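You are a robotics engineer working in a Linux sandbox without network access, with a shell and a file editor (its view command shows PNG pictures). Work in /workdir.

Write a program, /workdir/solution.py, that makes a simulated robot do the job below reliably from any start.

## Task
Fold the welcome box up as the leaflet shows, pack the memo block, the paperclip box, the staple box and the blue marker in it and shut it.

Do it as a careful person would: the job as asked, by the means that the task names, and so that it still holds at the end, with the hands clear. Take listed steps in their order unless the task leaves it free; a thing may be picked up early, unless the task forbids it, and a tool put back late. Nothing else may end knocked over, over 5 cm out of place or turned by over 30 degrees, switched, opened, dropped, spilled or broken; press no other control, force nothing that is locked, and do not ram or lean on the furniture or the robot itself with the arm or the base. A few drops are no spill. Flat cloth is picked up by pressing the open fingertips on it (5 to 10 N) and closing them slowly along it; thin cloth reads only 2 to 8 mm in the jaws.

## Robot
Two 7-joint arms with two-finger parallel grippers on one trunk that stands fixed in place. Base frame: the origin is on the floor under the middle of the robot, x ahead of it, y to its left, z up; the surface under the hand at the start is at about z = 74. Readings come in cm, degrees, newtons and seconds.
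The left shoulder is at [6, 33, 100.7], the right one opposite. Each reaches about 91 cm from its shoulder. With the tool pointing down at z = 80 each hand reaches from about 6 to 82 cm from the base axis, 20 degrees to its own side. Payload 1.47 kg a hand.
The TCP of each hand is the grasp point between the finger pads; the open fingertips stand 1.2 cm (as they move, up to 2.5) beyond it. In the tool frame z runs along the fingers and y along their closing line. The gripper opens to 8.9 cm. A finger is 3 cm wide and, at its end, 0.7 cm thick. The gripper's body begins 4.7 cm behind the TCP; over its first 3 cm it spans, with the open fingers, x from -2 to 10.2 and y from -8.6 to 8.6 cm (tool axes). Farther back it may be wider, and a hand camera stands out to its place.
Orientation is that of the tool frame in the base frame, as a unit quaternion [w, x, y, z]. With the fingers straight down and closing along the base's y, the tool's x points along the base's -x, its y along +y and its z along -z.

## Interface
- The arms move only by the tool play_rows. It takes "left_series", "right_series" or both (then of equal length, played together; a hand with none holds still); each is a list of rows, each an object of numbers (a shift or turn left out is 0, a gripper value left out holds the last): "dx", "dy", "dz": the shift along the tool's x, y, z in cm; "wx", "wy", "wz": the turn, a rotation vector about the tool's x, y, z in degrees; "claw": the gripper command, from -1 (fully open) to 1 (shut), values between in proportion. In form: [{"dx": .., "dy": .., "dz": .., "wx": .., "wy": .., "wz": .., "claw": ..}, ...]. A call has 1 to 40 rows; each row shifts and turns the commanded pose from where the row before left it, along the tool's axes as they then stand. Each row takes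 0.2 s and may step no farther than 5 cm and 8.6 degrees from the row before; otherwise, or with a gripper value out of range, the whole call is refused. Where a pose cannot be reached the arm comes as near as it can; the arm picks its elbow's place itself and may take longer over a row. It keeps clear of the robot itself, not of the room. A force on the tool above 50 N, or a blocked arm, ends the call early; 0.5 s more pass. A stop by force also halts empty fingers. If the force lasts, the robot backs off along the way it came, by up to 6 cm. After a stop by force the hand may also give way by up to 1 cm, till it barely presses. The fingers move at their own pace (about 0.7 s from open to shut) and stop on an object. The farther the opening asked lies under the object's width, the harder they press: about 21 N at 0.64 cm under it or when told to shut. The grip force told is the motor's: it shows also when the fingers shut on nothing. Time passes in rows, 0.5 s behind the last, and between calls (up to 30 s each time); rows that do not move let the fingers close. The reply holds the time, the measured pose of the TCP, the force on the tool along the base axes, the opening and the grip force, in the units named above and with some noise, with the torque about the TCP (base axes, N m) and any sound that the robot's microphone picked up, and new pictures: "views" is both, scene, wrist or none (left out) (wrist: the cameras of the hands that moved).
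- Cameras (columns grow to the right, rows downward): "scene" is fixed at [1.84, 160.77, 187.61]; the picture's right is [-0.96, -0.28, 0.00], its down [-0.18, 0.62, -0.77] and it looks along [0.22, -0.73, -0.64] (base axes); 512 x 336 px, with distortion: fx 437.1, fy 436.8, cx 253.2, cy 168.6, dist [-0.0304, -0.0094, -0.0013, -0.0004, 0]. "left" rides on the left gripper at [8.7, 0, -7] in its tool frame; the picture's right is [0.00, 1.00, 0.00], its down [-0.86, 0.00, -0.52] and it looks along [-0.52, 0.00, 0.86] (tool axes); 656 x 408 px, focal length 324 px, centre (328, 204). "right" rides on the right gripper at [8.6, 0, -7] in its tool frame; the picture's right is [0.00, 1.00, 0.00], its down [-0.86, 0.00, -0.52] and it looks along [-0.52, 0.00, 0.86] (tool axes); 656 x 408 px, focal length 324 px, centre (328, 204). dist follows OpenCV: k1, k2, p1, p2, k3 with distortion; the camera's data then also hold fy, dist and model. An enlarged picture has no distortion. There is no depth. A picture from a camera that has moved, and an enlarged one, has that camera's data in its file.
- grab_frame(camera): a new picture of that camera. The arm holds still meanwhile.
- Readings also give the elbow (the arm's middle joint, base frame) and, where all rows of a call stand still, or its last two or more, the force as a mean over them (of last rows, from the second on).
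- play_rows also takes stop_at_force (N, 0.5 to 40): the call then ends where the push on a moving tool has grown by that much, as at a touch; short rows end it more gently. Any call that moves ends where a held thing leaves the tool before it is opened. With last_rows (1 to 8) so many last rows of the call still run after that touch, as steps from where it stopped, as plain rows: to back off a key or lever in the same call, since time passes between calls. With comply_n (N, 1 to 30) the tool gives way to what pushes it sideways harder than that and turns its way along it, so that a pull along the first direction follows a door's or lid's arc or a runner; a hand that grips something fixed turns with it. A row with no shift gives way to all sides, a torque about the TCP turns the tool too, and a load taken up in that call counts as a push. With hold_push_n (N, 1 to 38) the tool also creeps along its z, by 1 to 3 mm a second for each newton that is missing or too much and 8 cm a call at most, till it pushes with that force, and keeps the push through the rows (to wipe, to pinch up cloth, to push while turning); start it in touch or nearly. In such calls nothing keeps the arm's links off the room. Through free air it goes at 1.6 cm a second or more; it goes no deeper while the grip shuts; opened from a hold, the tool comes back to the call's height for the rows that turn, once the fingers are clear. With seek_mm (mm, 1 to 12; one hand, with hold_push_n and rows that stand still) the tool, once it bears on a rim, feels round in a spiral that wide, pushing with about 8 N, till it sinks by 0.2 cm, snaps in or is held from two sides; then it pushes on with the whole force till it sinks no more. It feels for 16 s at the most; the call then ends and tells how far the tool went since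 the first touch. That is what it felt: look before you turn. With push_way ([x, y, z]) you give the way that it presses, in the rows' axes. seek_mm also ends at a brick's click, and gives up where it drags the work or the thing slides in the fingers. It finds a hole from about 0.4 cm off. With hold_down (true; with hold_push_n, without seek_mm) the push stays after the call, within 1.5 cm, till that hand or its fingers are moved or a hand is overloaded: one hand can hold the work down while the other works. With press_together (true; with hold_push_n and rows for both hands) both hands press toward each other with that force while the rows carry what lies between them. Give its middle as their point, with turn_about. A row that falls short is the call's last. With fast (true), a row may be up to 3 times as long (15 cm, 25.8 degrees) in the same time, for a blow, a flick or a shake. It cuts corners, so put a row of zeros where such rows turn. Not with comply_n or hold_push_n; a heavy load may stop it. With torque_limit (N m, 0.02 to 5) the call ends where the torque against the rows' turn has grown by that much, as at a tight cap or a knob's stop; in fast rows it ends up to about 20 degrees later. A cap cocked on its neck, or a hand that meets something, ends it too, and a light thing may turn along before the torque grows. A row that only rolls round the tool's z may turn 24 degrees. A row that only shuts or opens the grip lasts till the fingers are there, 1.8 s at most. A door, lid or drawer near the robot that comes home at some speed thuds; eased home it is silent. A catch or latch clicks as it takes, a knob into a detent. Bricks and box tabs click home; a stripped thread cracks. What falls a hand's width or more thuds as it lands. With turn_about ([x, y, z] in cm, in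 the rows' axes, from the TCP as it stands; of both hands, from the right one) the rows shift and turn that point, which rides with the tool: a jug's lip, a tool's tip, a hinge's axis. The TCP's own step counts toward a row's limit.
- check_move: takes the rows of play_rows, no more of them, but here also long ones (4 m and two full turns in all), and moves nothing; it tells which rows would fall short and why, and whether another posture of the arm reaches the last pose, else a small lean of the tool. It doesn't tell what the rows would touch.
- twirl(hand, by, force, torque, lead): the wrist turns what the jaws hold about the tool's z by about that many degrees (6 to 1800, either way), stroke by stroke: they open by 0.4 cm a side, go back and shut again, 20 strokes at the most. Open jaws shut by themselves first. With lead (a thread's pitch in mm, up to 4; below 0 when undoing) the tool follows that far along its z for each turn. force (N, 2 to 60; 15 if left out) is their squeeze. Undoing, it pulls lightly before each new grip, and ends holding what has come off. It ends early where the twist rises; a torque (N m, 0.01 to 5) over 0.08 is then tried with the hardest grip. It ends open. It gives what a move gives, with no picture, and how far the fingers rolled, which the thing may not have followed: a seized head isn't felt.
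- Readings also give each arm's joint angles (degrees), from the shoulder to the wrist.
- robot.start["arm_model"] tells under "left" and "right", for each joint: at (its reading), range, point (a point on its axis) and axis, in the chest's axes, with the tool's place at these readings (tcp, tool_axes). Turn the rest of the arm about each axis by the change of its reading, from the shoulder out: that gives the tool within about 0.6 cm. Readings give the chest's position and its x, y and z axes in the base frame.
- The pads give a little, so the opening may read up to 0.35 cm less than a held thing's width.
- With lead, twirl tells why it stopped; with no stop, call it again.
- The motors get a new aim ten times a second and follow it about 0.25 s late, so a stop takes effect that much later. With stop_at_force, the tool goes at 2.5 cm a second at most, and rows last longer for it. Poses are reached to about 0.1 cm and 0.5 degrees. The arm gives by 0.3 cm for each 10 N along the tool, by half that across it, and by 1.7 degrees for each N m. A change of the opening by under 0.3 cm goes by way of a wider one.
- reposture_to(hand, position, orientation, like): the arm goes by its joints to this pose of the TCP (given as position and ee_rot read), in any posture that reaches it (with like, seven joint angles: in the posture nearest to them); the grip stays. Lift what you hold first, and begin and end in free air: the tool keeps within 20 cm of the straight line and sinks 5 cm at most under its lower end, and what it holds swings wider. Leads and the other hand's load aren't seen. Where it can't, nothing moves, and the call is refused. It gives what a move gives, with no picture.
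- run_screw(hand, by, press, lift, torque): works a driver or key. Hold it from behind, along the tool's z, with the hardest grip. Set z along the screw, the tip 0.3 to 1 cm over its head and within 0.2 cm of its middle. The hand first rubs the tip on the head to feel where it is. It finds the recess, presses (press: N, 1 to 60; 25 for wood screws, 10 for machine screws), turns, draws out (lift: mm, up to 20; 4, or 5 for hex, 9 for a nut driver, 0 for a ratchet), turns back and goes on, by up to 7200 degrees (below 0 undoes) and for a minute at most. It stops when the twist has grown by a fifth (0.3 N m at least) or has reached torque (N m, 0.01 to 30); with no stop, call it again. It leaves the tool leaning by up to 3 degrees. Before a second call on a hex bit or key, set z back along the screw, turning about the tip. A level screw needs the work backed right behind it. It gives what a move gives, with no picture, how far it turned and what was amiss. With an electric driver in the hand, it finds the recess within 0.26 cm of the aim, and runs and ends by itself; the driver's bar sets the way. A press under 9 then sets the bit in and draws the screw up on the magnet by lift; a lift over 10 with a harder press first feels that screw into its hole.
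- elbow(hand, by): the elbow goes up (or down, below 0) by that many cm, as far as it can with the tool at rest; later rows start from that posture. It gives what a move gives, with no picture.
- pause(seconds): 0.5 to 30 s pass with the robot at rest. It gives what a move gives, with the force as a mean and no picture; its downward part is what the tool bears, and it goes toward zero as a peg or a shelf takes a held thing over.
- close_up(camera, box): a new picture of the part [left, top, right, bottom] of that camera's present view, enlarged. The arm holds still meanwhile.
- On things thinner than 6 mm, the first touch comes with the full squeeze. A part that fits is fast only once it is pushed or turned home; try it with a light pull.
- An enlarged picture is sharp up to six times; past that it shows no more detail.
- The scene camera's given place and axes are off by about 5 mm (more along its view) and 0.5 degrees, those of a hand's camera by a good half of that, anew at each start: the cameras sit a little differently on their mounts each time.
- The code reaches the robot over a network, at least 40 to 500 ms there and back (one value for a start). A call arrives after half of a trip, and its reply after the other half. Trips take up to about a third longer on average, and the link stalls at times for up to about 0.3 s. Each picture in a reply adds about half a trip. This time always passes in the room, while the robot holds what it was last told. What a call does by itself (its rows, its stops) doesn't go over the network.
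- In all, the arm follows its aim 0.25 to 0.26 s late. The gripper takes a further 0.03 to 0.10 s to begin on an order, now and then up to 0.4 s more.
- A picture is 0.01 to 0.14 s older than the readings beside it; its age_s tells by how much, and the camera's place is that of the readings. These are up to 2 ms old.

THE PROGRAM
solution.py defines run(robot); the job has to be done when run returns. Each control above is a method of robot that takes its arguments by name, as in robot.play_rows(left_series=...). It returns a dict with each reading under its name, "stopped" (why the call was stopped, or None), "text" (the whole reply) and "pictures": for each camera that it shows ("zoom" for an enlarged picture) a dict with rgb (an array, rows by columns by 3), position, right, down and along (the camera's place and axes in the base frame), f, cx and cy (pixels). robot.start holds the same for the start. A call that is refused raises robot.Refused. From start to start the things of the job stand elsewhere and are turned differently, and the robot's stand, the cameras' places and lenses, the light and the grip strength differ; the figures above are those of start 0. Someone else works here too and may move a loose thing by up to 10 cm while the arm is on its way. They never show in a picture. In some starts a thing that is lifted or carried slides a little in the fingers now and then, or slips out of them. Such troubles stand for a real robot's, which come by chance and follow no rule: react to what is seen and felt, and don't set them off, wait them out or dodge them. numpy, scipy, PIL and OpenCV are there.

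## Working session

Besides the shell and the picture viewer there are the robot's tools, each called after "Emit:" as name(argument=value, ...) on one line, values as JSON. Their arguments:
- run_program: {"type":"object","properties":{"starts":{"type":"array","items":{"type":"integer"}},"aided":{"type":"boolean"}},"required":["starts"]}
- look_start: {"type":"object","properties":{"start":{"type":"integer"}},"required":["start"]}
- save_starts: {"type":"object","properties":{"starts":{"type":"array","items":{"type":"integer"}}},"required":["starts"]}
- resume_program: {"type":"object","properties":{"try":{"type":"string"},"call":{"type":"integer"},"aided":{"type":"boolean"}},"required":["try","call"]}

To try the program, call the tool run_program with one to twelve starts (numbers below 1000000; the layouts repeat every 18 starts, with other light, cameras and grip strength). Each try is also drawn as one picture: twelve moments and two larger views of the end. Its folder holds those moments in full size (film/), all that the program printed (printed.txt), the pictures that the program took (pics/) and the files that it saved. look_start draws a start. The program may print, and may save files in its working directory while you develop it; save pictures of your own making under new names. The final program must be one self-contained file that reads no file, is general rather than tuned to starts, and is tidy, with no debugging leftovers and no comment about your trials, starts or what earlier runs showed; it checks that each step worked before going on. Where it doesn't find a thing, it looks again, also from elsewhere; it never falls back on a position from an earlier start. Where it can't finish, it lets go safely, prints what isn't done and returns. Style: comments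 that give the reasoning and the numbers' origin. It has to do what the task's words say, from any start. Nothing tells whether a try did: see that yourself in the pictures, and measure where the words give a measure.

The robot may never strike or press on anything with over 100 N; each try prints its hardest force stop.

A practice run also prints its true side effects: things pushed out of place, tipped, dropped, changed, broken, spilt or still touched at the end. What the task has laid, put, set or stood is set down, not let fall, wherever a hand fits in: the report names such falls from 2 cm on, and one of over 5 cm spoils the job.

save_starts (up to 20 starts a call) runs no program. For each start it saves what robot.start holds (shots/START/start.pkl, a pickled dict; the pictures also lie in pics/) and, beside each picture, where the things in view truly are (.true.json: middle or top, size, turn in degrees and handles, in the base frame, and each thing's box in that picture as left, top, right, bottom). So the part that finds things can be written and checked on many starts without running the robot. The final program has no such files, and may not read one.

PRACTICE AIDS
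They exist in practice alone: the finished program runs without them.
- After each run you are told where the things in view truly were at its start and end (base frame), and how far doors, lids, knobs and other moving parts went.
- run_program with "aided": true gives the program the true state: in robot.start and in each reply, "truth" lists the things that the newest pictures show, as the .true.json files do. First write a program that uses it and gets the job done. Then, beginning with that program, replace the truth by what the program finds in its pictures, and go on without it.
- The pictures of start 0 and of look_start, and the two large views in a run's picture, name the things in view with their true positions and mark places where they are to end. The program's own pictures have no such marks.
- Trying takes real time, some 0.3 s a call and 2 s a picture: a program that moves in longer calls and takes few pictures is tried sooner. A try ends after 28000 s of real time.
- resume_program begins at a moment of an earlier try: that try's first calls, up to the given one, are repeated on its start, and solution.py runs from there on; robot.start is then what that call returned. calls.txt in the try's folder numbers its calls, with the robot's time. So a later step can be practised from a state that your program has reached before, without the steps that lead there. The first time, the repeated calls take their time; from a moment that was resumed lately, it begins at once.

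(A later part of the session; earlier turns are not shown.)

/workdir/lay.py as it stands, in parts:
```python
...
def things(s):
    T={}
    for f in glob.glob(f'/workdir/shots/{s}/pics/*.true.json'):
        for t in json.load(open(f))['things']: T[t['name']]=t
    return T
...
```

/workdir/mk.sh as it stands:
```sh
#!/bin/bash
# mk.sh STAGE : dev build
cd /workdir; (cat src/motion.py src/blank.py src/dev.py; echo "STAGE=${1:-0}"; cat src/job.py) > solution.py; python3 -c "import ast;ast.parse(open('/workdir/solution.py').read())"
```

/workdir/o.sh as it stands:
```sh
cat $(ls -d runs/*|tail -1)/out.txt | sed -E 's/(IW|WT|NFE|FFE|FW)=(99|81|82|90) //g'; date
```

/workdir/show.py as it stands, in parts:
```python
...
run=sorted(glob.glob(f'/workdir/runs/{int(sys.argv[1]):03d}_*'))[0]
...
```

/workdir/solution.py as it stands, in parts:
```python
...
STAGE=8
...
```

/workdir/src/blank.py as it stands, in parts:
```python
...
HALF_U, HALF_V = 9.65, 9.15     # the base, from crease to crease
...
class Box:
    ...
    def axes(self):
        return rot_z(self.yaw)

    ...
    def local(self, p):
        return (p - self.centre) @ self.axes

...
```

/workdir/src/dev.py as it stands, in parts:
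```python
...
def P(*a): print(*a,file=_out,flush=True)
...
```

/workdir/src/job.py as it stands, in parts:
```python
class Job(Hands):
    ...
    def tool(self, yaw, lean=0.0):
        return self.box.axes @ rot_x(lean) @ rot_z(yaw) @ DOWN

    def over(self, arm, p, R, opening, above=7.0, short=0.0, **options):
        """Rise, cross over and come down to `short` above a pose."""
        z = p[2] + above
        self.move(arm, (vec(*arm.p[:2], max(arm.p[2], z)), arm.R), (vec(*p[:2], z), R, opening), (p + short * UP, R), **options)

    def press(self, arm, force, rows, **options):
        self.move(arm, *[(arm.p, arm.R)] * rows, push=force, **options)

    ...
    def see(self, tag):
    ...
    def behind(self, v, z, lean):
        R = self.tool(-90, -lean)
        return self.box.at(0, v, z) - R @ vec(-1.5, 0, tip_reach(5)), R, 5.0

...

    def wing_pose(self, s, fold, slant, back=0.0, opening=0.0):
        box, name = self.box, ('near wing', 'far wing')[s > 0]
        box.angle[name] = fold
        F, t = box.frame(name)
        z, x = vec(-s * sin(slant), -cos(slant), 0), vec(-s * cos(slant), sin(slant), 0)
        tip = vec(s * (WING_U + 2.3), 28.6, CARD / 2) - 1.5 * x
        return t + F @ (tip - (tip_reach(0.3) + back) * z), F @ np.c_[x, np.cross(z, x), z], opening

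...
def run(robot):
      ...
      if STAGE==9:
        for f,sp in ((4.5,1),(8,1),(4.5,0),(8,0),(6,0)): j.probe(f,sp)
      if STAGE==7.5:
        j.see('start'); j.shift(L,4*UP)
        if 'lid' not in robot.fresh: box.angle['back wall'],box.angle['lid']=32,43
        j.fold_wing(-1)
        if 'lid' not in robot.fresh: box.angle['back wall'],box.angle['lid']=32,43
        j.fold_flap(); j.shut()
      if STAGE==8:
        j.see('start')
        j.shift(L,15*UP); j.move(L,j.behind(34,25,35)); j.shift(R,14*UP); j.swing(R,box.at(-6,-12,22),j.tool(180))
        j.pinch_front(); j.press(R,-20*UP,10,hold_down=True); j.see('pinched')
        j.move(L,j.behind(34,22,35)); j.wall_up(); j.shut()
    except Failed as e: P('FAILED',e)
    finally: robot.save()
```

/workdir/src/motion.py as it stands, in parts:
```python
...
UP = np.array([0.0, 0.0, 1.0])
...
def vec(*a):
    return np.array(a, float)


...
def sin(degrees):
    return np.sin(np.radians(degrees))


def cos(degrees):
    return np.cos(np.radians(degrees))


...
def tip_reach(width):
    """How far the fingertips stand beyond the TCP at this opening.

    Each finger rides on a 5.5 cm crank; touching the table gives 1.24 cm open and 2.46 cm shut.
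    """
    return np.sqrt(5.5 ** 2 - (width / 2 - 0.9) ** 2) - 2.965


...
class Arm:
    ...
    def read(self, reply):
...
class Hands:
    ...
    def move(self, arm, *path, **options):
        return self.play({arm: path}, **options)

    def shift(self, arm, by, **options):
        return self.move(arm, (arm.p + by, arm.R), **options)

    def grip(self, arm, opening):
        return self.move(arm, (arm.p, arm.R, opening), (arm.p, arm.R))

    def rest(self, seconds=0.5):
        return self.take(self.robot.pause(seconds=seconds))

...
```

Emit:
resume_program(try="031_start6", call=331, aided=true)

```text
start 6: the program ran to its end; ended at 621 s after 60 calls; force stops 3, the hardest at 69 N; side effects: pack tray was pushed out of place; pack front is still touched; pack back is still touched; pack lid is still touched; picture: runs/034_start6/film.png
truly, at the start (base frame, cm): welcome box middle [45.5, 6.1, 74.1], turned 15.0 degrees; memo block middle [51.8, -34.4, 75.3], turned -83.0 degrees; welcome box inside top [45.5, 6.2, 74.3], turned 15.0 degrees; paperclip box middle [54.1, -24.9, 75.4], turned -167.0 degrees; staple box middle [46.7, -26.6, 75.3], turned -174.0 degrees; blue marker middle [53.6, -43.0, 75.3], turned 102.0 degrees; blue marker cap middle [48.9, -43.9, 75.3], turned 102.0 degrees; welcome box front wall middle [48.6, -5.3, 74.1], turned to -0.0 degrees (shut 90.0, open 0.0); welcome box wall top middle [49.3, -8.0, 74.1], turned to -0.0 degrees (shut 90.0, open 0.0); welcome box inner wall middle [50.0, -10.8, 74.1], turned to -0.0 degrees (shut 90.0, open 0.0); welcome box left front ear middle [36.8, -8.4, 74.1], turned to -0.0 degrees (shut 90.0, open 0.0); welcome box left side middle [33.7, 2.9, 74.1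], turned to 0.0 degrees (shut 90.0, open 0.0); welcome box right front ear middle [60.4, -2.1, 74.1], turned to -0.0 degrees (shut 90.0, open 0.0); stationery tray middle [51.7, -33.9, 74.7], turned -171.0 degrees; blue plug middle [58.3, -52.8, 74.6], turned 0.0 degrees; welcome box right side middle [57.3, 9.2, 74.1], turned to 0.0 degrees (shut 90.0, open 0.0)
truly, at the end (base frame, cm): welcome box middle [47.2, -8.8, 81.0], turned 5.0 degrees; memo block middle [50.6, -28.6, 75.3], turned -86.0 degrees; welcome box inside top [47.2, -8.6, 81.1], turned 5.0 degrees; paperclip box middle [53.4, -19.2, 75.4], turned -170.0 degrees; staple box middle [44.8, -18.3, 75.3], turned -172.0 degrees; welcome box inner wall middle [47.9, -16.4, 85.5], turned to 94.7 degrees (shut 90.0, open 0.0); welcome box front wall middle [47.9, -17.1, 85.6], turned to 90.5 degrees (shut 90.0, open 0.0); welcome box wall top middle [47.8, -16.1, 88.0], turned to 84.5 degrees (shut 90.0, open 0.0); welcome box back wall middle [46.5, 0.6, 81.4], turned to 91.7 degrees (shut 90.0, open 0.0); welcome box lid middle [46.8, -3.5, 91.2], turned to 43.9 degrees (shut 90.0, open 0.0); welcome box right back ear middle [54.2, -0.9, 82.0], turned to 131.8 degrees (shut 90.0, open 0.0); welcome box left back ear middle [39.1, -2.2, 81.9], turned to 133.2 degrees (shut 90.0, open 0.0); welcome box right side middle [56.9, -7.4, 83.5], turned to 88.8 degrees (shut 90.0, open 0.0); welcome box right lid wing middle [56.2, -4.6, 90.5], turned to 87.1 degrees (shut 90.0, open 0.0); welcome box left lid wing middle [37.7, -6.2, 90.4], turned to 88.4 degrees (shut 90.0, open 0.0); welcome box left side middle [37.6, -9.0, 83.5], turned to 90.8 degrees (shut 90.0, open 0.0)
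truly, parts that move: welcome box front wall turns from 90 (shut) to 0 (open) degrees: -0 at the start, -0 to 90.6 on the way, 90.5 at the end; welcome box wall top turns from 90 (shut) to 0 (open) degrees: -0 at the start, -0 to 84.6 on the way, 84.5 at the end; welcome box inner wall turns from 90 (shut) to 0 (open) degrees: -0 at the start, -0 to 96.2 on the way, 94.7 at the end; welcome box left front ear turns from 90 (shut) to 0 (open) degrees: -0 at the start, -0 to -0 on the way, -0 at the end; welcome box left side turns from 90 (shut) to 0 (open) degrees: 0 at the start, 0 to 91.2 on the way, 90.8 at the end; welcome box right front ear turns from 90 (shut) to 0 (open) degrees: -0 at the start, -0 to -0 on the way, -0 at the end; welcome box right side turns from 90 (shut) to 0 (open) degrees: 0 at the start, 0 to 89 on the way, 88.8 at the end; welcome box left back ear turns from 90 (shut) to 0 (open) degrees: 92.2 at the start, 92.1 to 155.8 on the way, 133.2 at the end
```

```bash
cd /workdir && sh o.sh
```

```text
1 start BW=1 L=15 F=0? NW=0? FW=0? NS=91 FS=89 [46.4, 1.3, 74.1] 6.0 0 tcp [-0.04 -5.37 10.1 ] F [-0.2  1.3 -1. ]
9 pinched BW=1 L=15? F=93 NW=0? FW=0? NS=91 FS=89 [46.4, 1.7, 74.1] 6.0 0 tcp [-0.15 36.34 26.06] F [ 0.  -0.1  0. ]
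14 lid up BW=27 L=43 F=93 NW=88 FW=87 NS=91 FS=89 [46.5, 1.8, 74.2] 6.0 0 tcp [ 0.02 20.84 15.83] F [-0.5  0.2 -1. ]
   ! 15 stopped in row 6 (left hand): the force on the tool passed its limit at 50 N (the readings are from after the stop); the commanded pose is now the mea
   ! 16 stopped in row 8 (left hand): the force on the tool passed its limit at 51 N (the readings are from after the stop); the commanded pose is now the mea
17 down BW=-1 L=65 F=102 NW=88 FW=87 NS=91 FS=89? [46.8, 1.4, 74.2] 5.0 0 tcp [ 0.18 19.95  6.73] F [-3.2  5.8 10.6]
   ! 18 stopped in row 3 (left hand): the force on the tool passed its limit at 69 N (the readings are from after the stop); the commanded pose is now the mea
19 pushed BW=-1 L=63 F=103 NW=88 FW=87 NS=91 FS=89? [47.2, 0.7, 74.1] 4.0 0 tcp [ 0.32 20.39  6.57] F [-0.   5.6  7.8]
21 arc 50 BW=31 L=52 F=93 NW=88 FW=87 NS=91 FS=89? [47.1, 0.8, 74.2] 4.0 0 tcp [ 0.03 16.7   8.73] F [-0.8  1.3 -0.1]
23 on wall BW=53 L=26 F=93? NW=88 FW=87 NS=91 FS=89? [47.2, 0.6, 74.2] 4.0 0 tcp [ 0.02 14.65  4.79] F [0.2 4.9 0.5]
25 85 BW=87 L=26 F=93? NW=88 FW=87? NS=91 FS=89 [47.1, 0.7, 74.2] 4.0 0 tcp [ 0.02 12.07  5.26] F [ 0.9  3.1 -0.5]
27 eased BW=47 L=27 F=93? NW=88 FW=87 NS=91 FS=89? [47.1, 0.8, 74.2] 4.0 0 tcp [ 0.09 15.13  3.53] F [ 0.2 -0.2  0.1]
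33 stop BW=44 L=32 F=93? NW=88 FW=87 NS=91 FS=89 [46.9, 0.9, 74.1] 4.0 0 tcp [ 0.27 14.99  3.57] F [ 0.5  0.4 -0.7]
35 wall BW=83 L=27 F=93? NW=88 FW=87? NS=91 FS=89 [46.8, 0.7, 74.2] 5.0 1 tcp [ 0.22 12.37  5.43] F [ 1.   2.  -0.5]
37 on lid BW=99 L=27 F=93? NW=88 FW=87? NS=91 FS=89 [46.7, 1.1, 76.2] 5.0 13 tcp [ 0.23 10.63  9.24] F [0.7 5.7 0.4]
39 (88, 48) BW=97 L=27 F=93? NW=88 FW=87? NS=91 FS=89 [46.9, 0.5, 75.8] 5.0 10 tcp [ 0.   10.72  8.9 ] F [ 1.6 11.7  1.7]
   ! 41 stopped in row 6 (right hand): the held thing left the tool; the commanded pose is now the measured one
43 (88, 56) BW=97 L=27 F=93 NW=88 FW=87? NS=91 FS=89 [47.2, -0.6, 75.6] 5.0 9 tcp [ 0.09 10.67  8.85] F [1.5 9.8 0.6]
46 (88, 65) BW=97 L=27 F=93 NW=87 FW=87? NS=91 FS=89 [47.4, -1.4, 75.4] 6.0 8 tcp [ 0.18 10.42  8.75] F [ 2.4 19.3  3.1]
49 (88, 75) BW=96 L=27 F=93 NW=87 FW=87? NS=91 FS=89 [47.7, -2.5, 75.2] 7.0 6 tcp [ 0.17 10.27  8.53] F [ 5.3 28.1  3.1]
52 (89, 82) BW=94 L=27 F=93 NW=87 FW=87? NS=91 FS=89 [48.0, -3.9, 75.1] 9.0 4 tcp [ 0.23 10.26  8.09] F [ 1.9 36.7  3.2]
55 (90, 90) BW=88 L=37 F=93 NW=87 FW=87? NS=91 FS=89 [47.2, -6.9, 76.1] 4.0 5 tcp [-0.03 10.73  7.76] F [-1.5 40.   0.6]
58 let go BW=95 L=37 F=93? NW=87 FW=87? NS=91 FS=89 [47.1, -6.0, 77.9] 4.0 7 tcp [ 0.02  9.67 11.32] F [-3.1 36.4  5.5]
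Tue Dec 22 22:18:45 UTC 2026
```

View /workdir/runs/034_start6/film.png

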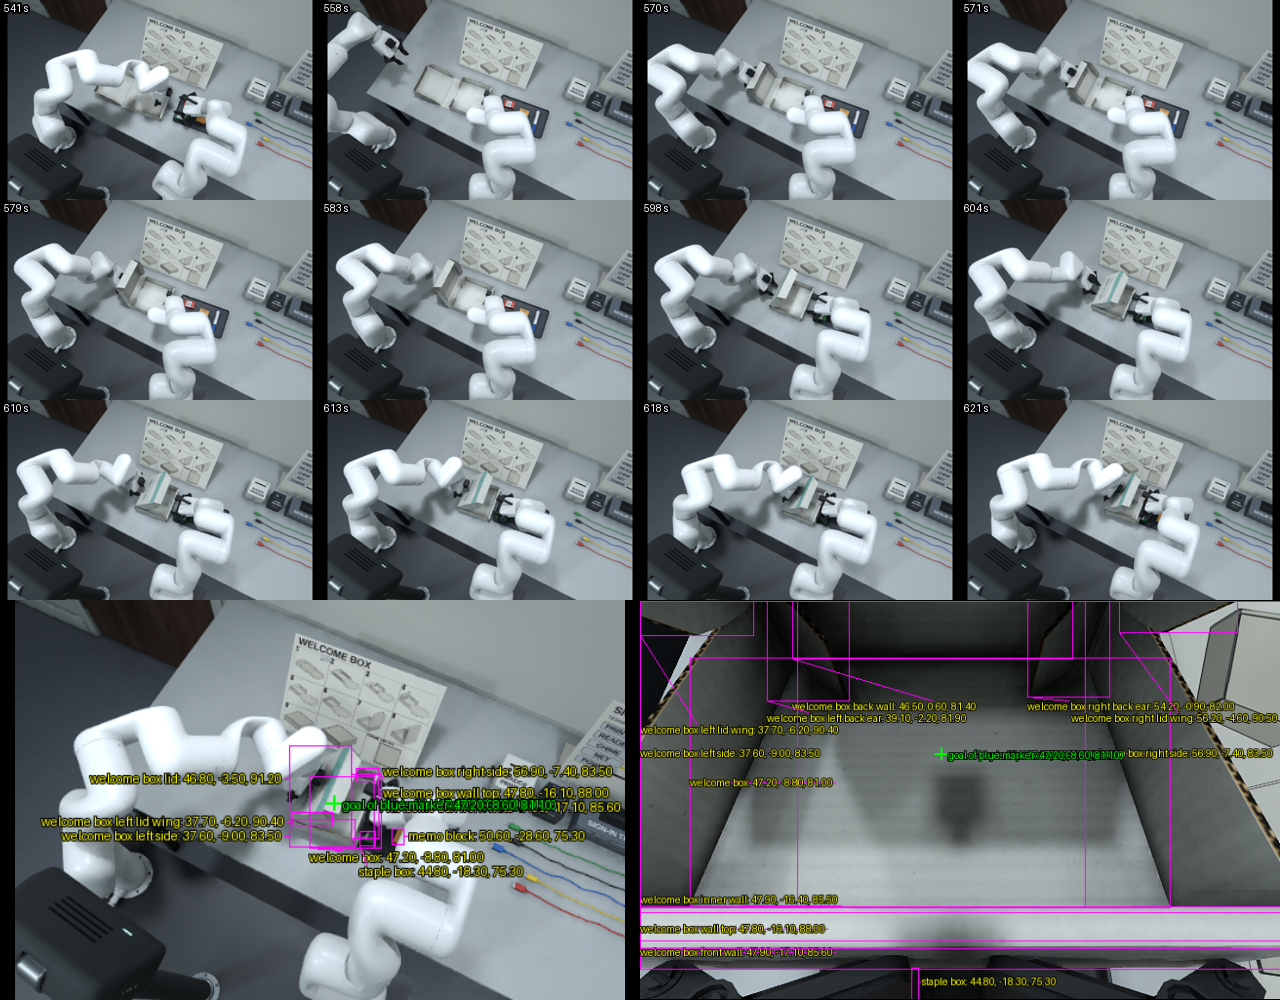

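```bash
cd /workdir && cat show.py lg.py; ls runs/034_start6/pics | head -50; python3 lg.py 034 14 15t 16t
```

```text
import sys,glob,cv2,numpy as np,re
# show.py run cam cols n1 n2 ... (picture file indices) ; 'last'
run=sorted(glob.glob(f'/workdir/runs/{int(sys.argv[1]):03d}_*'))[0]
cols=int(sys.argv[2]); fs=[]
for a in sys.argv[3:]:
    if a[0]=='f': fs+=sorted(glob.glob(f'{run}/film/{int(a[1:]):02d}_*.png'))
    else:
        m=re.match(r'(\d+)(.*)',a); fs+=sorted(glob.glob(f'{run}/pics/{int(m.group(1)):03d}_{m.group(2)}*.png'))
I=[]
for f in fs:
    im=cv2.resize(cv2.imread(f),(656,408)); im=(255*(im/255.)**0.75).astype('u1')
    cv2.putText(im,f.split('/')[-1][:-4],(5,20),0,0.7,(0,255,255),2); I.append(im)
while len(I)%cols: I.append(I[0]*0)
g=np.vstack([np.hstack(I[i:i+cols]) for i in range(0,len(I),cols)])
if g.shape[1]>1400: g=cv2.resize(g,None,fx=1400/g.shape[1],fy=1400/g.shape[1],interpolation=cv2.INTER_AREA)
cv2.imwrite('/workdir/v/a.png',g)
import sys,glob,pickle,numpy as np
run=sorted(glob.glob(f'/workdir/runs/{int(sys.argv[1]):03d}_*'))[0]
log=pickle.load(open(run+'/log.pkl','rb'))
for a in sys.argv[2:]:
    e=log[int(a.rstrip('t'))-1]; r=e['r']
    kw={k:(v if 'series' not in k else len(v)) for k,v in e['kw'].items() if k not in('position','orientation','like','push_way')}
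    print(e['n'],e['name'],kw,r.get('t'),'|',r.get('stopped'))
    for s in('left','right'):
        if s+'_series' in kw or kw.get('hand')==s: print('   ',r[s+'_position'],r[s+'_force'],r[s+'_ft_torque'],r[s+'_width'])
    if a.endswith('t'): print(r['text'][:700])
381_right.json
381_right.png
382_scene.json
382_scene.png
390_scene.json
390_scene.png
395_scene.json
395_scene.png
398_scene.json
398_scene.png
400_scene.json
400_scene.png
402_scene.json
402_scene.png
404_scene.json
404_scene.png
406_scene.json
406_scene.png
408_scene.json
408_scene.png
414_scene.json
414_scene.png
416_scene.json
416_scene.png
418_scene.json
418_scene.png
420_scene.json
420_scene.png
421_right.json
421_right.png
424_scene.json
424_scene.png
425_right.json
425_right.png
427_scene.json
427_scene.png
428_right.json
428_right.png
430_scene.json
430_scene.png
431_right.json
431_right.png
433_scene.json
433_scene.png
434_right.json
434_right.png
436_scene.json
436_scene.png
437_right.json
437_right.png
14 grab_frame {'camera': 'scene'} None | None
15 play_rows {'left_series': 6} 567.4 | stopped in row 6 (left hand): the force on the tool passed its limit at 50 N (the readings are from after the stop); the commanded pose is now the measured one
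    [44.43, 20.93, 81.27] [0.9, 1.3, 1.5] [-0.09, 0.07, -0.01] 4.99
t: 567.4
left_position: [44.43, 20.93, 81.27]
left_ee_rot: [0.226, 0.638, 0.708, -0.202]
left_force: [0.9, 1.3, 1.5]
left_ft_torque: [-0.09, 0.07, -0.01]
left_width: 4.99
left_grip_force: 0.1
left_joint angles: [19.8, 4.3, -15.4, 144.8, 60.8, 42.0, 49.6]
left_elbow: [13.17, 31.74, 129.57]
right_position: [44.32, -7.42, 77.44]
right_ee_rot: [-0.011, 0.968, 0.048, 0.246]
right_force: [1.4, -1.7, -0.2]
right_ft_torque: [0.01, 0.12, -0.06]
right_width: 0.94
right_grip_force: 27.7
right_joint angles: [25.2, 14.6, 5.7, 139.1, -89.9, 13.1, 111.6]
right_elbow: [17.15, -27.11, 127.86]
left joints allow a turn about the tool's z of: [220.0, -120.0]
chest position: [-0.01, 0.02, 100.69]
chest axes: [[1
16 play_rows {'left_series': 9} 569.5 | stopped in row 8 (left hand): the force on the tool passed its limit at 51 N (the readings are from after the stop); the commanded pose is now the measured one
    [45.24, 21.29, 80.73] [-3.7, 5.5, 10.6] [-0.38, -0.22, -0.1] 4.99
t: 569.5
left_position: [45.24, 21.29, 80.73]
left_ee_rot: [0.253, 0.634, 0.701, -0.207]
left_force: [-3.7, 5.5, 10.6]
left_ft_torque: [-0.38, -0.22, -0.1]
left_width: 4.99
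left_grip_force: 0.0
left_joint angles: [18.0, 6.6, -15.4, 143.8, 66.1, 43.4, 43.1]
left_elbow: [13.99, 31.38, 129.19]
right_position: [44.44, -7.69, 77.46]
right_ee_rot: [-0.007, 0.968, 0.041, 0.246]
right_force: [1.1, -3.7, 0.8]
right_ft_torque: [-0.06, 0.14, -0.09]
right_width: 0.94
right_grip_force: 27.9
right_joint angles: [25.2, 14.5, 5.6, 139.2, -89.0, 13.6, 111.3]
right_elbow: [17.15, -27.11, 127.86]
left joints allow a turn about the tool's z of: [220.0, -130.0]
chest position: [-0.04, 0.03, 100.69]
chest axes: [
```

```bash
cd /workdir && cat lay.py; cat an1.py; python3 - <<'E'
import json,glob
for f in sorted(glob.glob('/workdir/shots/0/pics/*.true.json')):
    d=json.load(open(f)); print(f, [t['name'] for t in (d if isinstance(d,list) else d.get('things',[]))])
E
```

```text
import json,glob,pickle,numpy as np
np.set_printoptions(suppress=True,precision=1,linewidth=200)
def things(s):
    T={}
    for f in glob.glob(f'/workdir/shots/{s}/pics/*.true.json'):
        for t in json.load(open(f))['things']: T[t['name']]=t
    return T
if __name__=='__main__':
  for s in range(18):
    T=things(s); b=T.get('welcome box')
    if not b: print(s,list(T)); continue
    c=np.array(b['centre'][:2]); a=np.radians(b['yaw']); B=np.array([[np.cos(a),-np.sin(a)],[np.sin(a),np.cos(a)]])
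    o=f"{s} box {c} {b['yaw']} "
    for n,t in T.items():
        if 'leaflet' in n or 'tray' in n or 'sheet' in n or 'memo' in n: o+=f"| {n} {B.T@(np.array(t['centre'][:2])-c)} z{t['centre'][2]} yaw {t['yaw']-b['yaw']} {t['size']} t{t['tilt']} "
    print(o)
  st=pickle.load(open('/workdir/shots/0/start.pkl','rb')); print(st['arm_model']['left']); print(st['arm_model']['right']['range'])
import pickle,numpy as np,cv2,json
log=pickle.load(open('runs/003_start2/log.pkl','rb'))
seen={}
for r in log:
    for t in r.get('truth',[]): seen[t['name']]=t
c=np.array([40.1,21.3]);a=np.radians(-7)
M=np.array([[np.cos(a),np.sin(a)],[-np.sin(a),np.cos(a)]])
for n,t in seen.items():
    if 'pivot' in t:
        print(n,'c',np.round(M@(np.array(t['centre'][:2])-c),2),'piv',np.round(M@(np.array(t['pivot'][:2])-c),2),'ax',np.round(M@t['axis'][:2],1),t['shut_open'],[np.round(M@(np.array(h[:2])-c),2) for h in t.get('handles',[])])
S=20
xs=np.arange(-18,18,1/S);ys=np.arange(-24,42,1/S)
X,Y=np.meshgrid(xs,ys,indexing='ij')
P=np.stack([c[0]+M[0,0]*X+M[1,0]*Y,c[1]+M[0,1]*X+M[1,1]*Y,np.full_like(X,74.3)],-1)
out=np.zeros(X.shape+(3,));best=np.full(X.shape,1e9)
for r in log[:7]:
    p=r['pictures']['left'];d=P-p['position']
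    z=d@p['along'];u=d@p['right']/z*p['f']+p['cx'];v=d@p['down']/z*p['f']+p['cy']
    im=cv2.remap(p['rgb'],u.astype('f4')-.5,v.astype('f4')-.5,cv2.INTER_CUBIC)
    ok=(u>2)&(u<654)&(v>2)&(v<406)&~((v>240)&(abs(u-328)>110))
    sc=np.where(ok,np.linalg.norm(d,axis=-1),1e9)
    m=sc<best;out[m]=im[m];best[m]=sc[m]
cv2.imwrite('v/a.png',out[:,:,::-1].astype('u1'))
/workdir/shots/0/pics/000_left.true.json ['welcome box', 'memo block', 'welcome box inside', 'paperclip box', 'staple box', 'blue marker', 'green plug', 'black plug', 'blue marker cap', 'welcome box front wall', 'welcome box wall top', 'welcome box left side', 'welcome box left front ear', 'welcome box inner wall', 'welcome box right side', 'welcome box back wall']
/workdir/shots/0/pics/000_right.true.json ['welcome box', 'memo block', 'welcome box inside', 'paperclip box', 'staple box', 'blue marker', 'green plug', 'black plug', 'blue marker cap', 'welcome box front wall', 'welcome box wall top', 'welcome box left side', 'welcome box left front ear', 'welcome box inner wall', 'welcome box right side', 'welcome box back wall']
/workdir/shots/0/pics/000_scene.true.json ['welcome box', 'memo block', 'welcome box inside', 'paperclip box', 'staple box', 'blue marker', 'green plug', 'black plug', 'blue marker cap', 'welcome box front wall', 'welcome box wall top', 'welcome box left side', 'welcome box left front ear', 'welcome box inner wall', 'welcome box right side', 'welcome box back wall']
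```

```bash
cd /workdir && cat > an2.py <<'E'
import pickle,numpy as np,cv2
from lay import things
S=3.2
xs=np.arange(100,0,-1/S); ys=np.arange(75,-60,-1/S)
X,Y=np.meshgrid(xs,ys,indexing='ij'); Pw=np.stack([X,Y,np.full_like(X,74.)],-1)
ims=[]
for s in range(18):
    st=pickle.load(open(f'shots/{s}/start.pkl','rb')); p=st['pictures']['scene']
    d=Pw-p['position']; z=d@p['along']; a=d@p['right']/z; b=d@p['down']/z
    k=p.get('dist',[0]*5); r2=a*a+b*b; g=1+k[0]*r2+k[1]*r2*r2
    im=cv2.remap(p['rgb'],(a*g*p['f']+p['cx']-.5).astype('f4'),(b*g*p.get('fy',p['f'])+p['cy']-.5).astype('f4'),cv2.INTER_CUBIC)
    im=(255*(im/255.)**0.8).astype('u1').copy()
    px=lambda x,y:(int((75-y)*S),int((100-x)*S))
    for x in range(0,100,20): cv2.line(im,px(x,75),px(x,-60),(0,255,0),1) if x in(20,60) else 0
    for y in (0,): cv2.line(im,px(0,y),px(100,y),(0,255,0),1)
    for y in (33,-33): cv2.circle(im,px(6,y),int(6.3*S),(255,0,0),1)
    b=things(s)['welcome box']; c=np.array(b['centre'][:2]); t=np.radians(b['yaw']); B=np.array([[np.cos(t),-np.sin(t)],[np.sin(t),np.cos(t)]])
    cv2.polylines(im,[np.array([px(*(c+B@q)) for q in [(-14.7,-20),(14.7,-20),(14.7,36),(-14.7,36)]])],True,(255,255,0),1)
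    cv2.putText(im,str(s),(5,25),0,0.9,(255,255,0),2); ims.append(im)
for k in range(2):
    g=np.vstack([np.hstack(ims[9*k+i:9*k+i+3]) for i in (0,3,6)]); cv2.imwrite(f'v/lay{k}.png',g[:,:,::-1])
E
python3 an2.py; python3 lay.py | cut -c1-230 | head -18
```

```text
0 box [38.1 29.9] 23.0 | memo block [ -9.5 -41. ] z75.3 yaw -54.0 [5.1, 7.6, 1.8] t0 
1 box [45.7 18.2] 3.0 | memo block [  7.3 -37.5] z75.3 yaw -21.0 [5.1, 7.6, 1.8] t0 | stationery tray [  6.9 -37.4] z74.7 yaw -109.0 [17.0, 28.0, 1.4] t0 
2 box [40.1 21.3] -7.0 | memo block [  9.1 -35.4] z75.3 yaw -20.0 [5.1, 7.6, 1.8] t0 | stationery tray [  8.7 -35.2] z74.7 yaw -108.0 [17.0, 28.0, 1.4] t0 | welcome box leaflet [29.6  3.9] z87.3 yaw -83.0 [42.0, 19.3, 26.5] t0 
3 box [40.   8.8] 13.0 | memo block [ -2.8 -40.6] z75.3 yaw -127.0 [5.1, 7.6, 1.8] t0 | welcome box leaflet [28.1  0.5] z87.3 yaw -102.0 [42.0, 19.3, 26.5] t0 
4 box [45.8 22.1] 10.0 | memo block [  5.2 -40.1] z75.3 yaw -92.0 [5.1, 7.6, 1.8] t0 | stationery tray [  5.2 -39.6] z74.7 yaw -180.0 [17.0, 28.0, 1.4] t0 
5 box [43.2 22.4] -8.0 | memo block [ 11.4 -40.9] z75.3 yaw -3.0 [5.1, 7.6, 1.8] t0 | welcome box leaflet [27.6  2.5] z87.3 yaw -81.0 [42.0, 19.3, 26.5] t0 
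6 box [45.5  6.1] 15.0 | memo block [ -4.4 -40.8] z75.3 yaw -98.0 [5.1, 7.6, 1.8] t0 | stationery tray [ -4.4 -40.2] z74.7 yaw -186.0 [17.0, 28.0, 1.4] t0 
7 box [49.1  7.3] 17.0 | memo block [-16.4 -36.8] z75.3 yaw -69.0 [5.1, 7.6, 1.8] t0 | stationery tray [-16.6 -36.3] z74.7 yaw -157.0 [17.0, 28.0, 1.4] t0 
8 box [38.3 21.5] -20.0 | memo block [ 11.2 -41.7] z75.3 yaw -108.0 [5.1, 7.6, 1.8] t0 | welcome box leaflet [33.1  0.8] z87.3 yaw -87.0 [42.0, 19.3, 26.5] t0 | stationery tray [ 11.3 -41.2] z74.7 yaw 164.0 [17.0, 28.0, 1.4] t0 
9 box [39.  11.4] 12.0 | memo block [ -5.1 -39.3] z75.3 yaw 26.0 [5.1, 7.6, 1.8] t0 | welcome box leaflet [30.4 -2.5] z87.3 yaw -98.0 [42.0, 19.3, 26.5] t0 
10 box [40.9 15.9] -6.0 | memo block [ 17.3 -37.1] z75.3 yaw 165.0 [5.1, 7.6, 1.8] t0 | welcome box leaflet [26.   4.9] z87.3 yaw -90.0 [42.0, 19.3, 26.5] t0 
11 box [40.8 19.8] -17.0 | memo block [  6.2 -41.4] z75.3 yaw 87.0 [5.1, 7.6, 1.8] t0 | welcome box leaflet [29.9 -2. ] z87.3 yaw -86.0 [42.0, 19.3, 26.5] t0 | stationery tray [  6.2 -41.9] z74.7 yaw -1.0 [17.0, 28.0, 1.4] t0 
12 box [48.9 20.3] -8.0 | memo block [ 13.2 -33.8] z75.3 yaw -164.0 [5.1, 7.6, 1.8] t0 | stationery tray [ 13.7 -33.6] z74.7 yaw 108.0 [17.0, 28.0, 1.4] t0 
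13 box [41.1 -0.6] 12.0 | memo block [  6.5 -34.3] z75.3 yaw -192.0 [5.1, 7.6, 1.8] t0 | stationery tray [  7.  -34.3] z74.7 yaw 80.0 [17.0, 28.0, 1.4] t0 
14 box [45.5 22.4] -11.0 | memo block [  9.5 -53.3] z75.3 yaw 114.0 [5.1, 7.6, 1.8] t0 
15 box [56.7 21.8] 1.0 | memo block [  3.8 -45.1] z75.3 yaw -46.0 [5.1, 7.6, 1.8] t0 | stationery tray [  3.5 -44.7] z74.7 yaw -134.0 [17.0, 28.0, 1.4] t0 
16 box [51.  27.9] 1.0 | memo block [ -7.2 -47.6] z75.3 yaw -99.0 [5.1, 7.6, 1.8] t0 | stationery tray [ -7.1 -47.1] z74.7 yaw 173.0 [17.0, 28.0, 1.4] t0 
17 box [48.1 29.4] -7.0 | memo block [  4.8 -41.2] z75.3 yaw -165.0 [5.1, 7.6, 1.8] t0 | stationery tray [  5.2 -41.1] z74.7 yaw 107.0 [17.0, 28.0, 1.4] t0 
```

View /workdir/v/lay0.png

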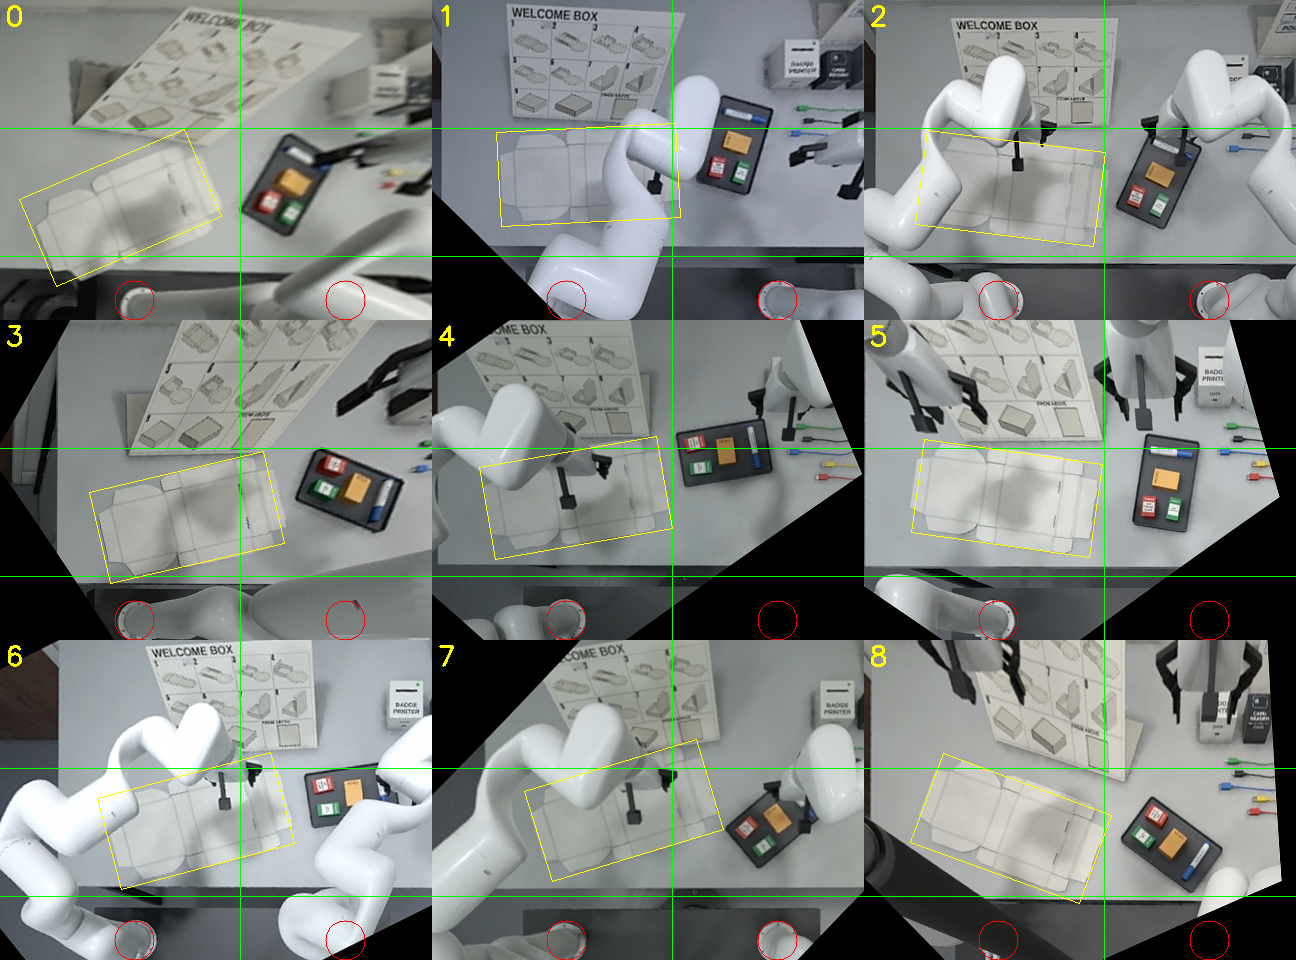

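View /workdir/v/lay1.png

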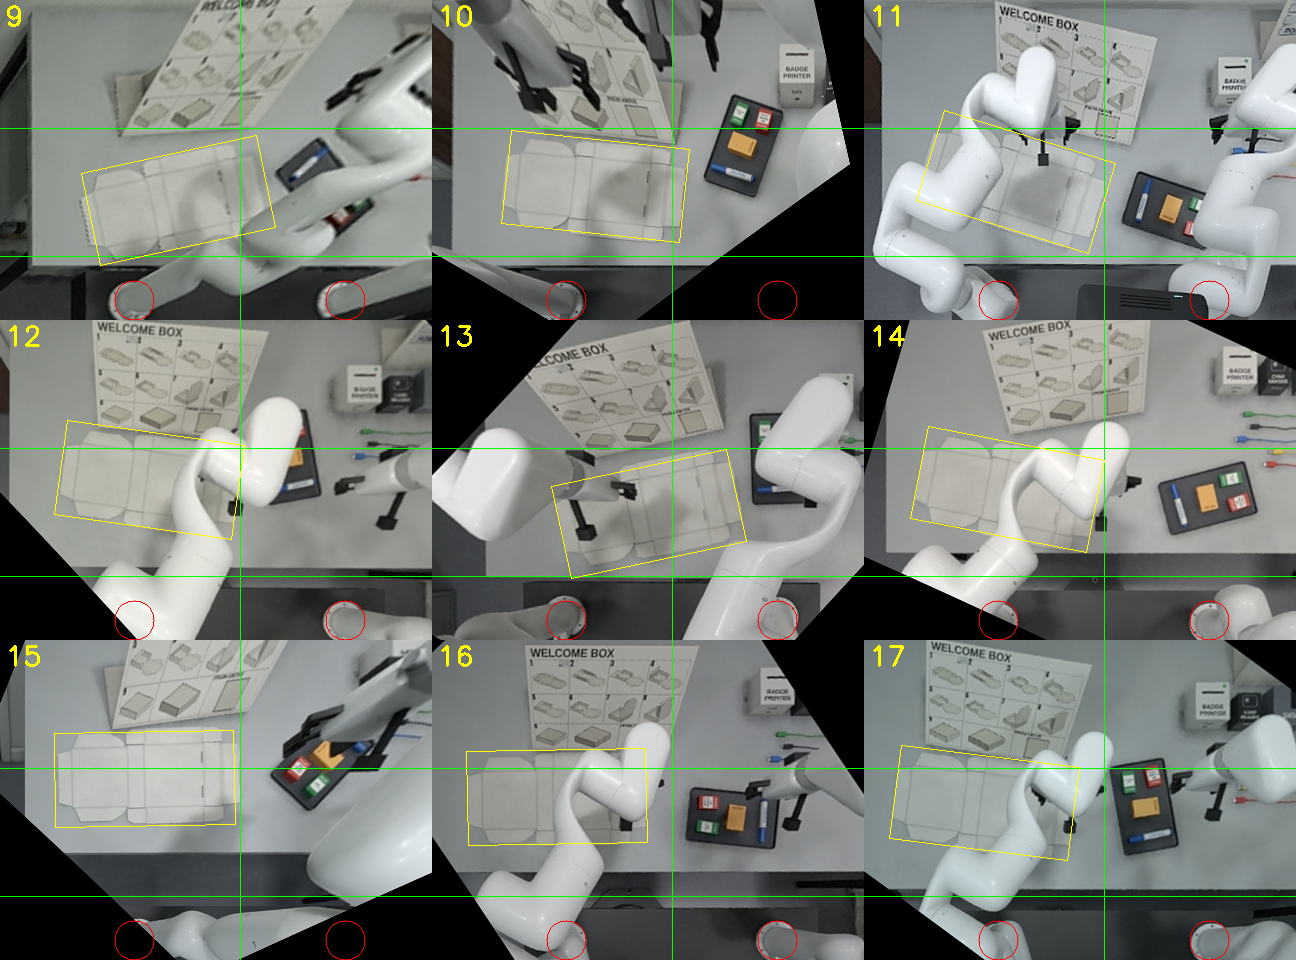

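```bash
cd /workdir && sed -n 355,360p runs/034_start6/calls.txt | cut -c1-120; python3 - <<'E'
s=open('src/job.py').read()
s=s.replace("    def wing_pose(self", '''    def clamp_rim(self, v=-8.8, lean=38):
        box, arm = self.box, self.right
        R = self.tool(180, lean)
        upper = np.sign(R[2, 1])
        p = box.at(0, v, 5.35) - R @ vec(0, upper * 1.5, tip_reach(3))
        self.over(arm, p, R, 3.0, above=5, short=0.5)
        self.press(arm, -20 * UP, 12, hold_down=True)
        P('  rim', box.local(arm.pos + arm.ori @ vec(0, upper * 1.5, tip_reach(3))), arm.force)

    def shut2(self):
        box, L, R = self.box, self.left, self.right
        def at(wall, lid, r=9.0, off=0.0):
            e = wall + lid
            return self.behind(HALF_V + 5.15 * cos(wall) + r * cos(e) + (0.15 + off) * sin(e), 0.15 + 5.15 * sin(wall) + r * sin(e) - (0.15 + off) * cos(e), min(45, 170 - e))
        self.move(L, self.behind(19, 4, 35), self.behind(22, 12, 45), step=1.5); self.see('clear')
        prev = (box.angle['back wall'], box.angle['lid'])
        self.grip(R, 4); self.shift(R, -8 * R.R[:, 2]); self.see('free')
        self.clamp_rim(); self.see('clamped')
        self.move(L, at(*prev, off=1), step=1.5)
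        for st in ((55, 35), (57, 55), (60, 70), (67, 77), (75, 78), (81, 80), (84, 82), (87, 86)):
            self.move(L, *[at(*(np.array(prev) + (np.array(st) - prev) * k / 4)) for k in range(1, 5)], step=0.6, turn=4); self.see(st); prev = st
            self.robot.grab_frame(camera='right')
        self.shift(R, 1 * UP - 2 * box.axes[:, 1], step=0.5); self.see('R off')
        self.press(L, -12 * UP, 12); self.see('pressed'); self.robot.grab_frame(camera='right')
        self.shift(L, 5 * UP, step=1); self.see('let go'); self.rest(10); self.see('10 s')
        self.shift(R, 6 * UP - 4 * box.axes[:, 1]); self.robot.grab_frame(camera='right')

    def wing_pose(self''')
s=s.replace("      if STAGE==8:","      if STAGE==10:\n        j.see('start'); j.shut2()\n      if STAGE==8:")
open('src/job.py','w').write(s)
E
./mk.sh 10
```

```text
355 580.6 s play_rows
356 580.7 s grab_frame
357 583.0 s play_rows
358 583.0 s grab_frame
359 584.5 s play_rows
360 586.4 s play_rows
```

Emit:
resume_program(try="034_start6", call=358, aided=true)

```text
start 6: the program ran to its end; ended at 639 s after 46 calls; force stops 6, the hardest at 69 N; side effects: pack lid is still touched; picture: runs/035_start6/film.png
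truly, at the start (base frame, cm): welcome box middle [45.5, 6.1, 74.1], turned 15.0 degrees; memo block middle [51.8, -34.4, 75.3], turned -83.0 degrees; welcome box inside top [45.5, 6.2, 74.3], turned 15.0 degrees; paperclip box middle [54.1, -24.9, 75.4], turned -167.0 degrees; staple box middle [46.7, -26.6, 75.3], turned -174.0 degrees; blue marker middle [53.6, -43.0, 75.3], turned 102.0 degrees; blue marker cap middle [48.9, -43.9, 75.3], turned 102.0 degrees; welcome box front wall middle [48.6, -5.3, 74.1], turned to -0.0 degrees (shut 90.0, open 0.0); welcome box wall top middle [49.3, -8.0, 74.1], turned to -0.0 degrees (shut 90.0, open 0.0); welcome box inner wall middle [50.0, -10.8, 74.1], turned to -0.0 degrees (shut 90.0, open 0.0); welcome box left front ear middle [36.8, -8.4, 74.1], turned to -0.0 degrees (shut 90.0, open 0.0); welcome box left side middle [33.7, 2.9, 74.1], turned to 0.0 degrees (shut 90.0, open 0.0); welcome box right front ear middle [60.4, -2.1, 74.1], turned to -0.0 degrees (shut 90.0, open 0.0); stationery tray middle [51.7, -33.9, 74.7], turned -171.0 degrees; blue plug middle [58.3, -52.8, 74.6], turned 0.0 degrees; welcome box right side middle [57.3, 9.2, 74.1], turned to 0.0 degrees (shut 90.0, open 0.0)
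truly, at the end (base frame, cm): welcome box middle [49.8, -10.4, 74.8], turned 1.0 degrees; memo block middle [50.0, -34.0, 75.3], turned -91.0 degrees; welcome box inside top [49.8, -10.2, 74.9], turned 1.0 degrees; paperclip box middle [53.6, -25.0, 75.4], turned -175.0 degrees; staple box middle [45.2, -23.3, 75.3], turned -177.0 degrees; welcome box lid middle [49.7, -6.1, 86.1], turned to 41.5 degrees (shut 90.0, open 0.0); welcome box wall top middle [49.9, -18.9, 80.5], turned to 86.4 degrees (shut 90.0, open 0.0); welcome box front wall middle [49.9, -19.4, 77.9], turned to 89.4 degrees (shut 90.0, open 0.0); welcome box lid flap middle [49.8, -13.0, 91.6], turned to 92.8 degrees (shut 90.0, open 0.0); welcome box inner wall middle [49.9, -18.7, 78.0], turned to 92.8 degrees (shut 90.0, open 0.0); welcome box right lid wing middle [59.0, -7.8, 85.2], turned to 87.1 degrees (shut 90.0, open 0.0); welcome box left lid wing middle [40.0, -8.0, 85.2], turned to 74.8 degrees (shut 90.0, open 0.0); welcome box back wall middle [49.7, -1.1, 76.7], turned to 89.6 degrees (shut 90.0, open 0.0); welcome box right back ear middle [56.5, -1.4, 76.8], turned to 91.5 degrees (shut 90.0, open 0.0); welcome box left back ear middle [42.8, -1.7, 76.8], turned to 92.9 degrees (shut 90.0, open 0.0); welcome box right side middle [59.5, -10.1, 77.3], turned to 89.1 degrees (shut 90.0, open 0.0)
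truly, parts that move: welcome box front wall turns from 90 (shut) to 0 (open) degrees: -0 at the start, -0 to 90.6 on the way, 89.4 at the end; welcome box wall top turns from 90 (shut) to 0 (open) degrees: -0 at the start, -0 to 88.1 on the way, 86.4 at the end; welcome box inner wall turns from 90 (shut) to 0 (open) degrees: -0 at the start, -0 to 96.2 on the way, 92.8 at the end; welcome box left front ear turns from 90 (shut) to 0 (open) degrees: -0 at the start, -0 to -0 on the way, -0 at the end; welcome box left side turns from 90 (shut) to 0 (open) degrees: 0 at the start, 0 to 91.2 on the way, 91.2 at the end; welcome box right front ear turns from 90 (shut) to 0 (open) degrees: -0 at the start, -0 to -0 on the way, -0 at the end; welcome box right side turns from 90 (shut) to 0 (open) degrees: 0 at the start, 0 to 89.1 on the way, 89.1 at the end; welcome box left back ear turns from 90 (shut) to 0 (open) degrees: 92.2 at the start, 92 to 93 on the way, 92.9 at the end
```

```bash
cd /workdir && sh o.sh
```

```text
1 start BW=47 L=27 F=0? NW=88 FW=87 NS=91 FS=0? [47.1, 0.8, 74.2] 4.0 0 tcp [ 0.09 15.13  3.54] F [ 0.1  1.3 -1.1]
3 clear BW=32 L=23 F=93 NW=88 FW=87 NS=91 FS=89 [47.1, 0.8, 74.2] 4.0 0 tcp [-0.11 24.67 12.57] F [-0.  -0.2 -1.4]
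6 free BW=33 L=23 F=93 NW=88 FW=87 NS=91 FS=89? [47.1, 0.8, 74.1] 4.0 0 tcp [-0.09 24.65 12.55] F [-0.3 -0.3 -0.2]
  rim [ 0.24 -8.85  5.15] [-5.3  -2.85 16.73]
9 clamped BW=31 L=22 F=93 NW=88 FW=87 NS=91 FS=89 [47.2, 0.8, 74.1] 4.0 0 tcp [-0.2  24.67 12.58] F [ 0.1 -0.   0.1]
12 (55, 35) BW=53 L=37 F=93 NW=88 FW=87 NS=91? FS=89? [47.2, 0.8, 74.1] 4.0 0 tcp [-0.02 15.03 14.02] F [ 0.1 -0.6  0.6]
15 (57, 55) BW=61 L=50 F=93 NW=88 FW=87 NS=91? FS=89? [47.2, 0.9, 74.1] 4.0 0 tcp [ 0.03 11.29 13.44] F [ 0.4  0.4 -0.7]
18 (60, 70) BW=66 L=56 F=93 NW=82 FW=87 NS=91? FS=89? [47.4, 0.7, 74.1] 4.0 0 tcp [ 0.15  9.55 12.82] F [-2.1 12.8 10.5]
21 (67, 77) BW=68 L=54 F=93 NW=80 FW=87 NS=91? FS=89? [48.1, -1.5, 74.1] 3.0 0 tcp [-0.21  9.09 13.12] F [-2.5 18.5 25.2]
   ! 23 stopped in row 6 (left hand): the force on the tool passed its limit at 57 N (the readings are from after the stop); the commanded pose is now the mea
24 (75, 78) BW=70 L=53 F=93 NW=79 FW=87 NS=91? FS=89? [48.5, -2.5, 74.1] 3.0 0 tcp [ 0.15  8.91 13.32] F [-1.9  4.7  6.2]
   ! 26 stopped in row 10 (left hand): the force on the tool passed its limit at 50 N (the readings are from after the stop); the commanded pose is now the me
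27 (81, 80) BW=75 L=52 F=93 NW=77 FW=87 NS=91? FS=89? [49.3, -4.3, 74.1] 1.0 0 tcp [ 0.11  8.03 13.  ] F [-0.7  4.6  6.3]
   ! 29 stopped in row 9 (left hand): the force on the tool passed its limit at 57 N (the readings are from after the stop); the commanded pose is now the mea
30 (84, 82) BW=78 L=50 F=93 NW=75 FW=87 NS=91? FS=89? [50.0, -6.0, 74.1] 0.0 0 tcp [ 0.38  7.57 12.96] F [-2.   3.8  7.1]
33 (87, 86) BW=86 L=48 F=93 NW=74 FW=87 NS=91? FS=89? [50.0, -7.9, 74.5] 0.0 2 tcp [1.31 6.11 9.75] F [ 3.6 34.9 21. ]
36 R off BW=85 L=46 F=93 NW=73 FW=87 NS=91? FS=89? [49.6, -9.1, 74.2] 1.0 0 tcp [1.3  6.27 9.2 ] F [ 5.2 17.9  9.3]
38 pressed BW=87 L=44 F=93 NW=73 FW=87 NS=91? FS=89? [49.6, -9.1, 74.1] 1.0 0 tcp [1.28 6.   9.17] F [ 3.6 17.  11.7]
41 let go BW=94 L=42 F=93 NW=73 FW=87 NS=91? FS=89? [49.8, -7.9, 75.4] 1.0 7 tcp [ 0.51  4.16 13.78] F [1.6 7.4 5.5]
43 10 s BW=94 L=41 F=93 NW=74 FW=87 NS=91? FS=89? [50.0, -8.1, 75.1] 0.0 5 tcp [ 0.19  4.39 13.79] F [0.9 7.8 4.8]
   ! 44 stopped in row 2 (left hand): the held thing left the tool; the commanded pose is now the measured one
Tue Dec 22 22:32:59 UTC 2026
```

```bash
cd /workdir && ls runs/035_start6/pics/*right.png | head -12; python3 - <<'E'
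import glob,subprocess
f=[x.split('/')[-1][:3] for x in sorted(glob.glob('/workdir/runs/035_start6/pics/*right.png'))]
subprocess.run(['python3','show.py','35','2']+[f[i]+'right' for i in (-9,-8,-7,-1)])
E
```

```text
runs/035_start6/pics/423_right.png
runs/035_start6/pics/426_right.png
runs/035_start6/pics/429_right.png
runs/035_start6/pics/432_right.png
runs/035_start6/pics/435_right.png
runs/035_start6/pics/438_right.png
runs/035_start6/pics/441_right.png
runs/035_start6/pics/444_right.png
runs/035_start6/pics/449_right.png
runs/035_start6/pics/456_right.png
```

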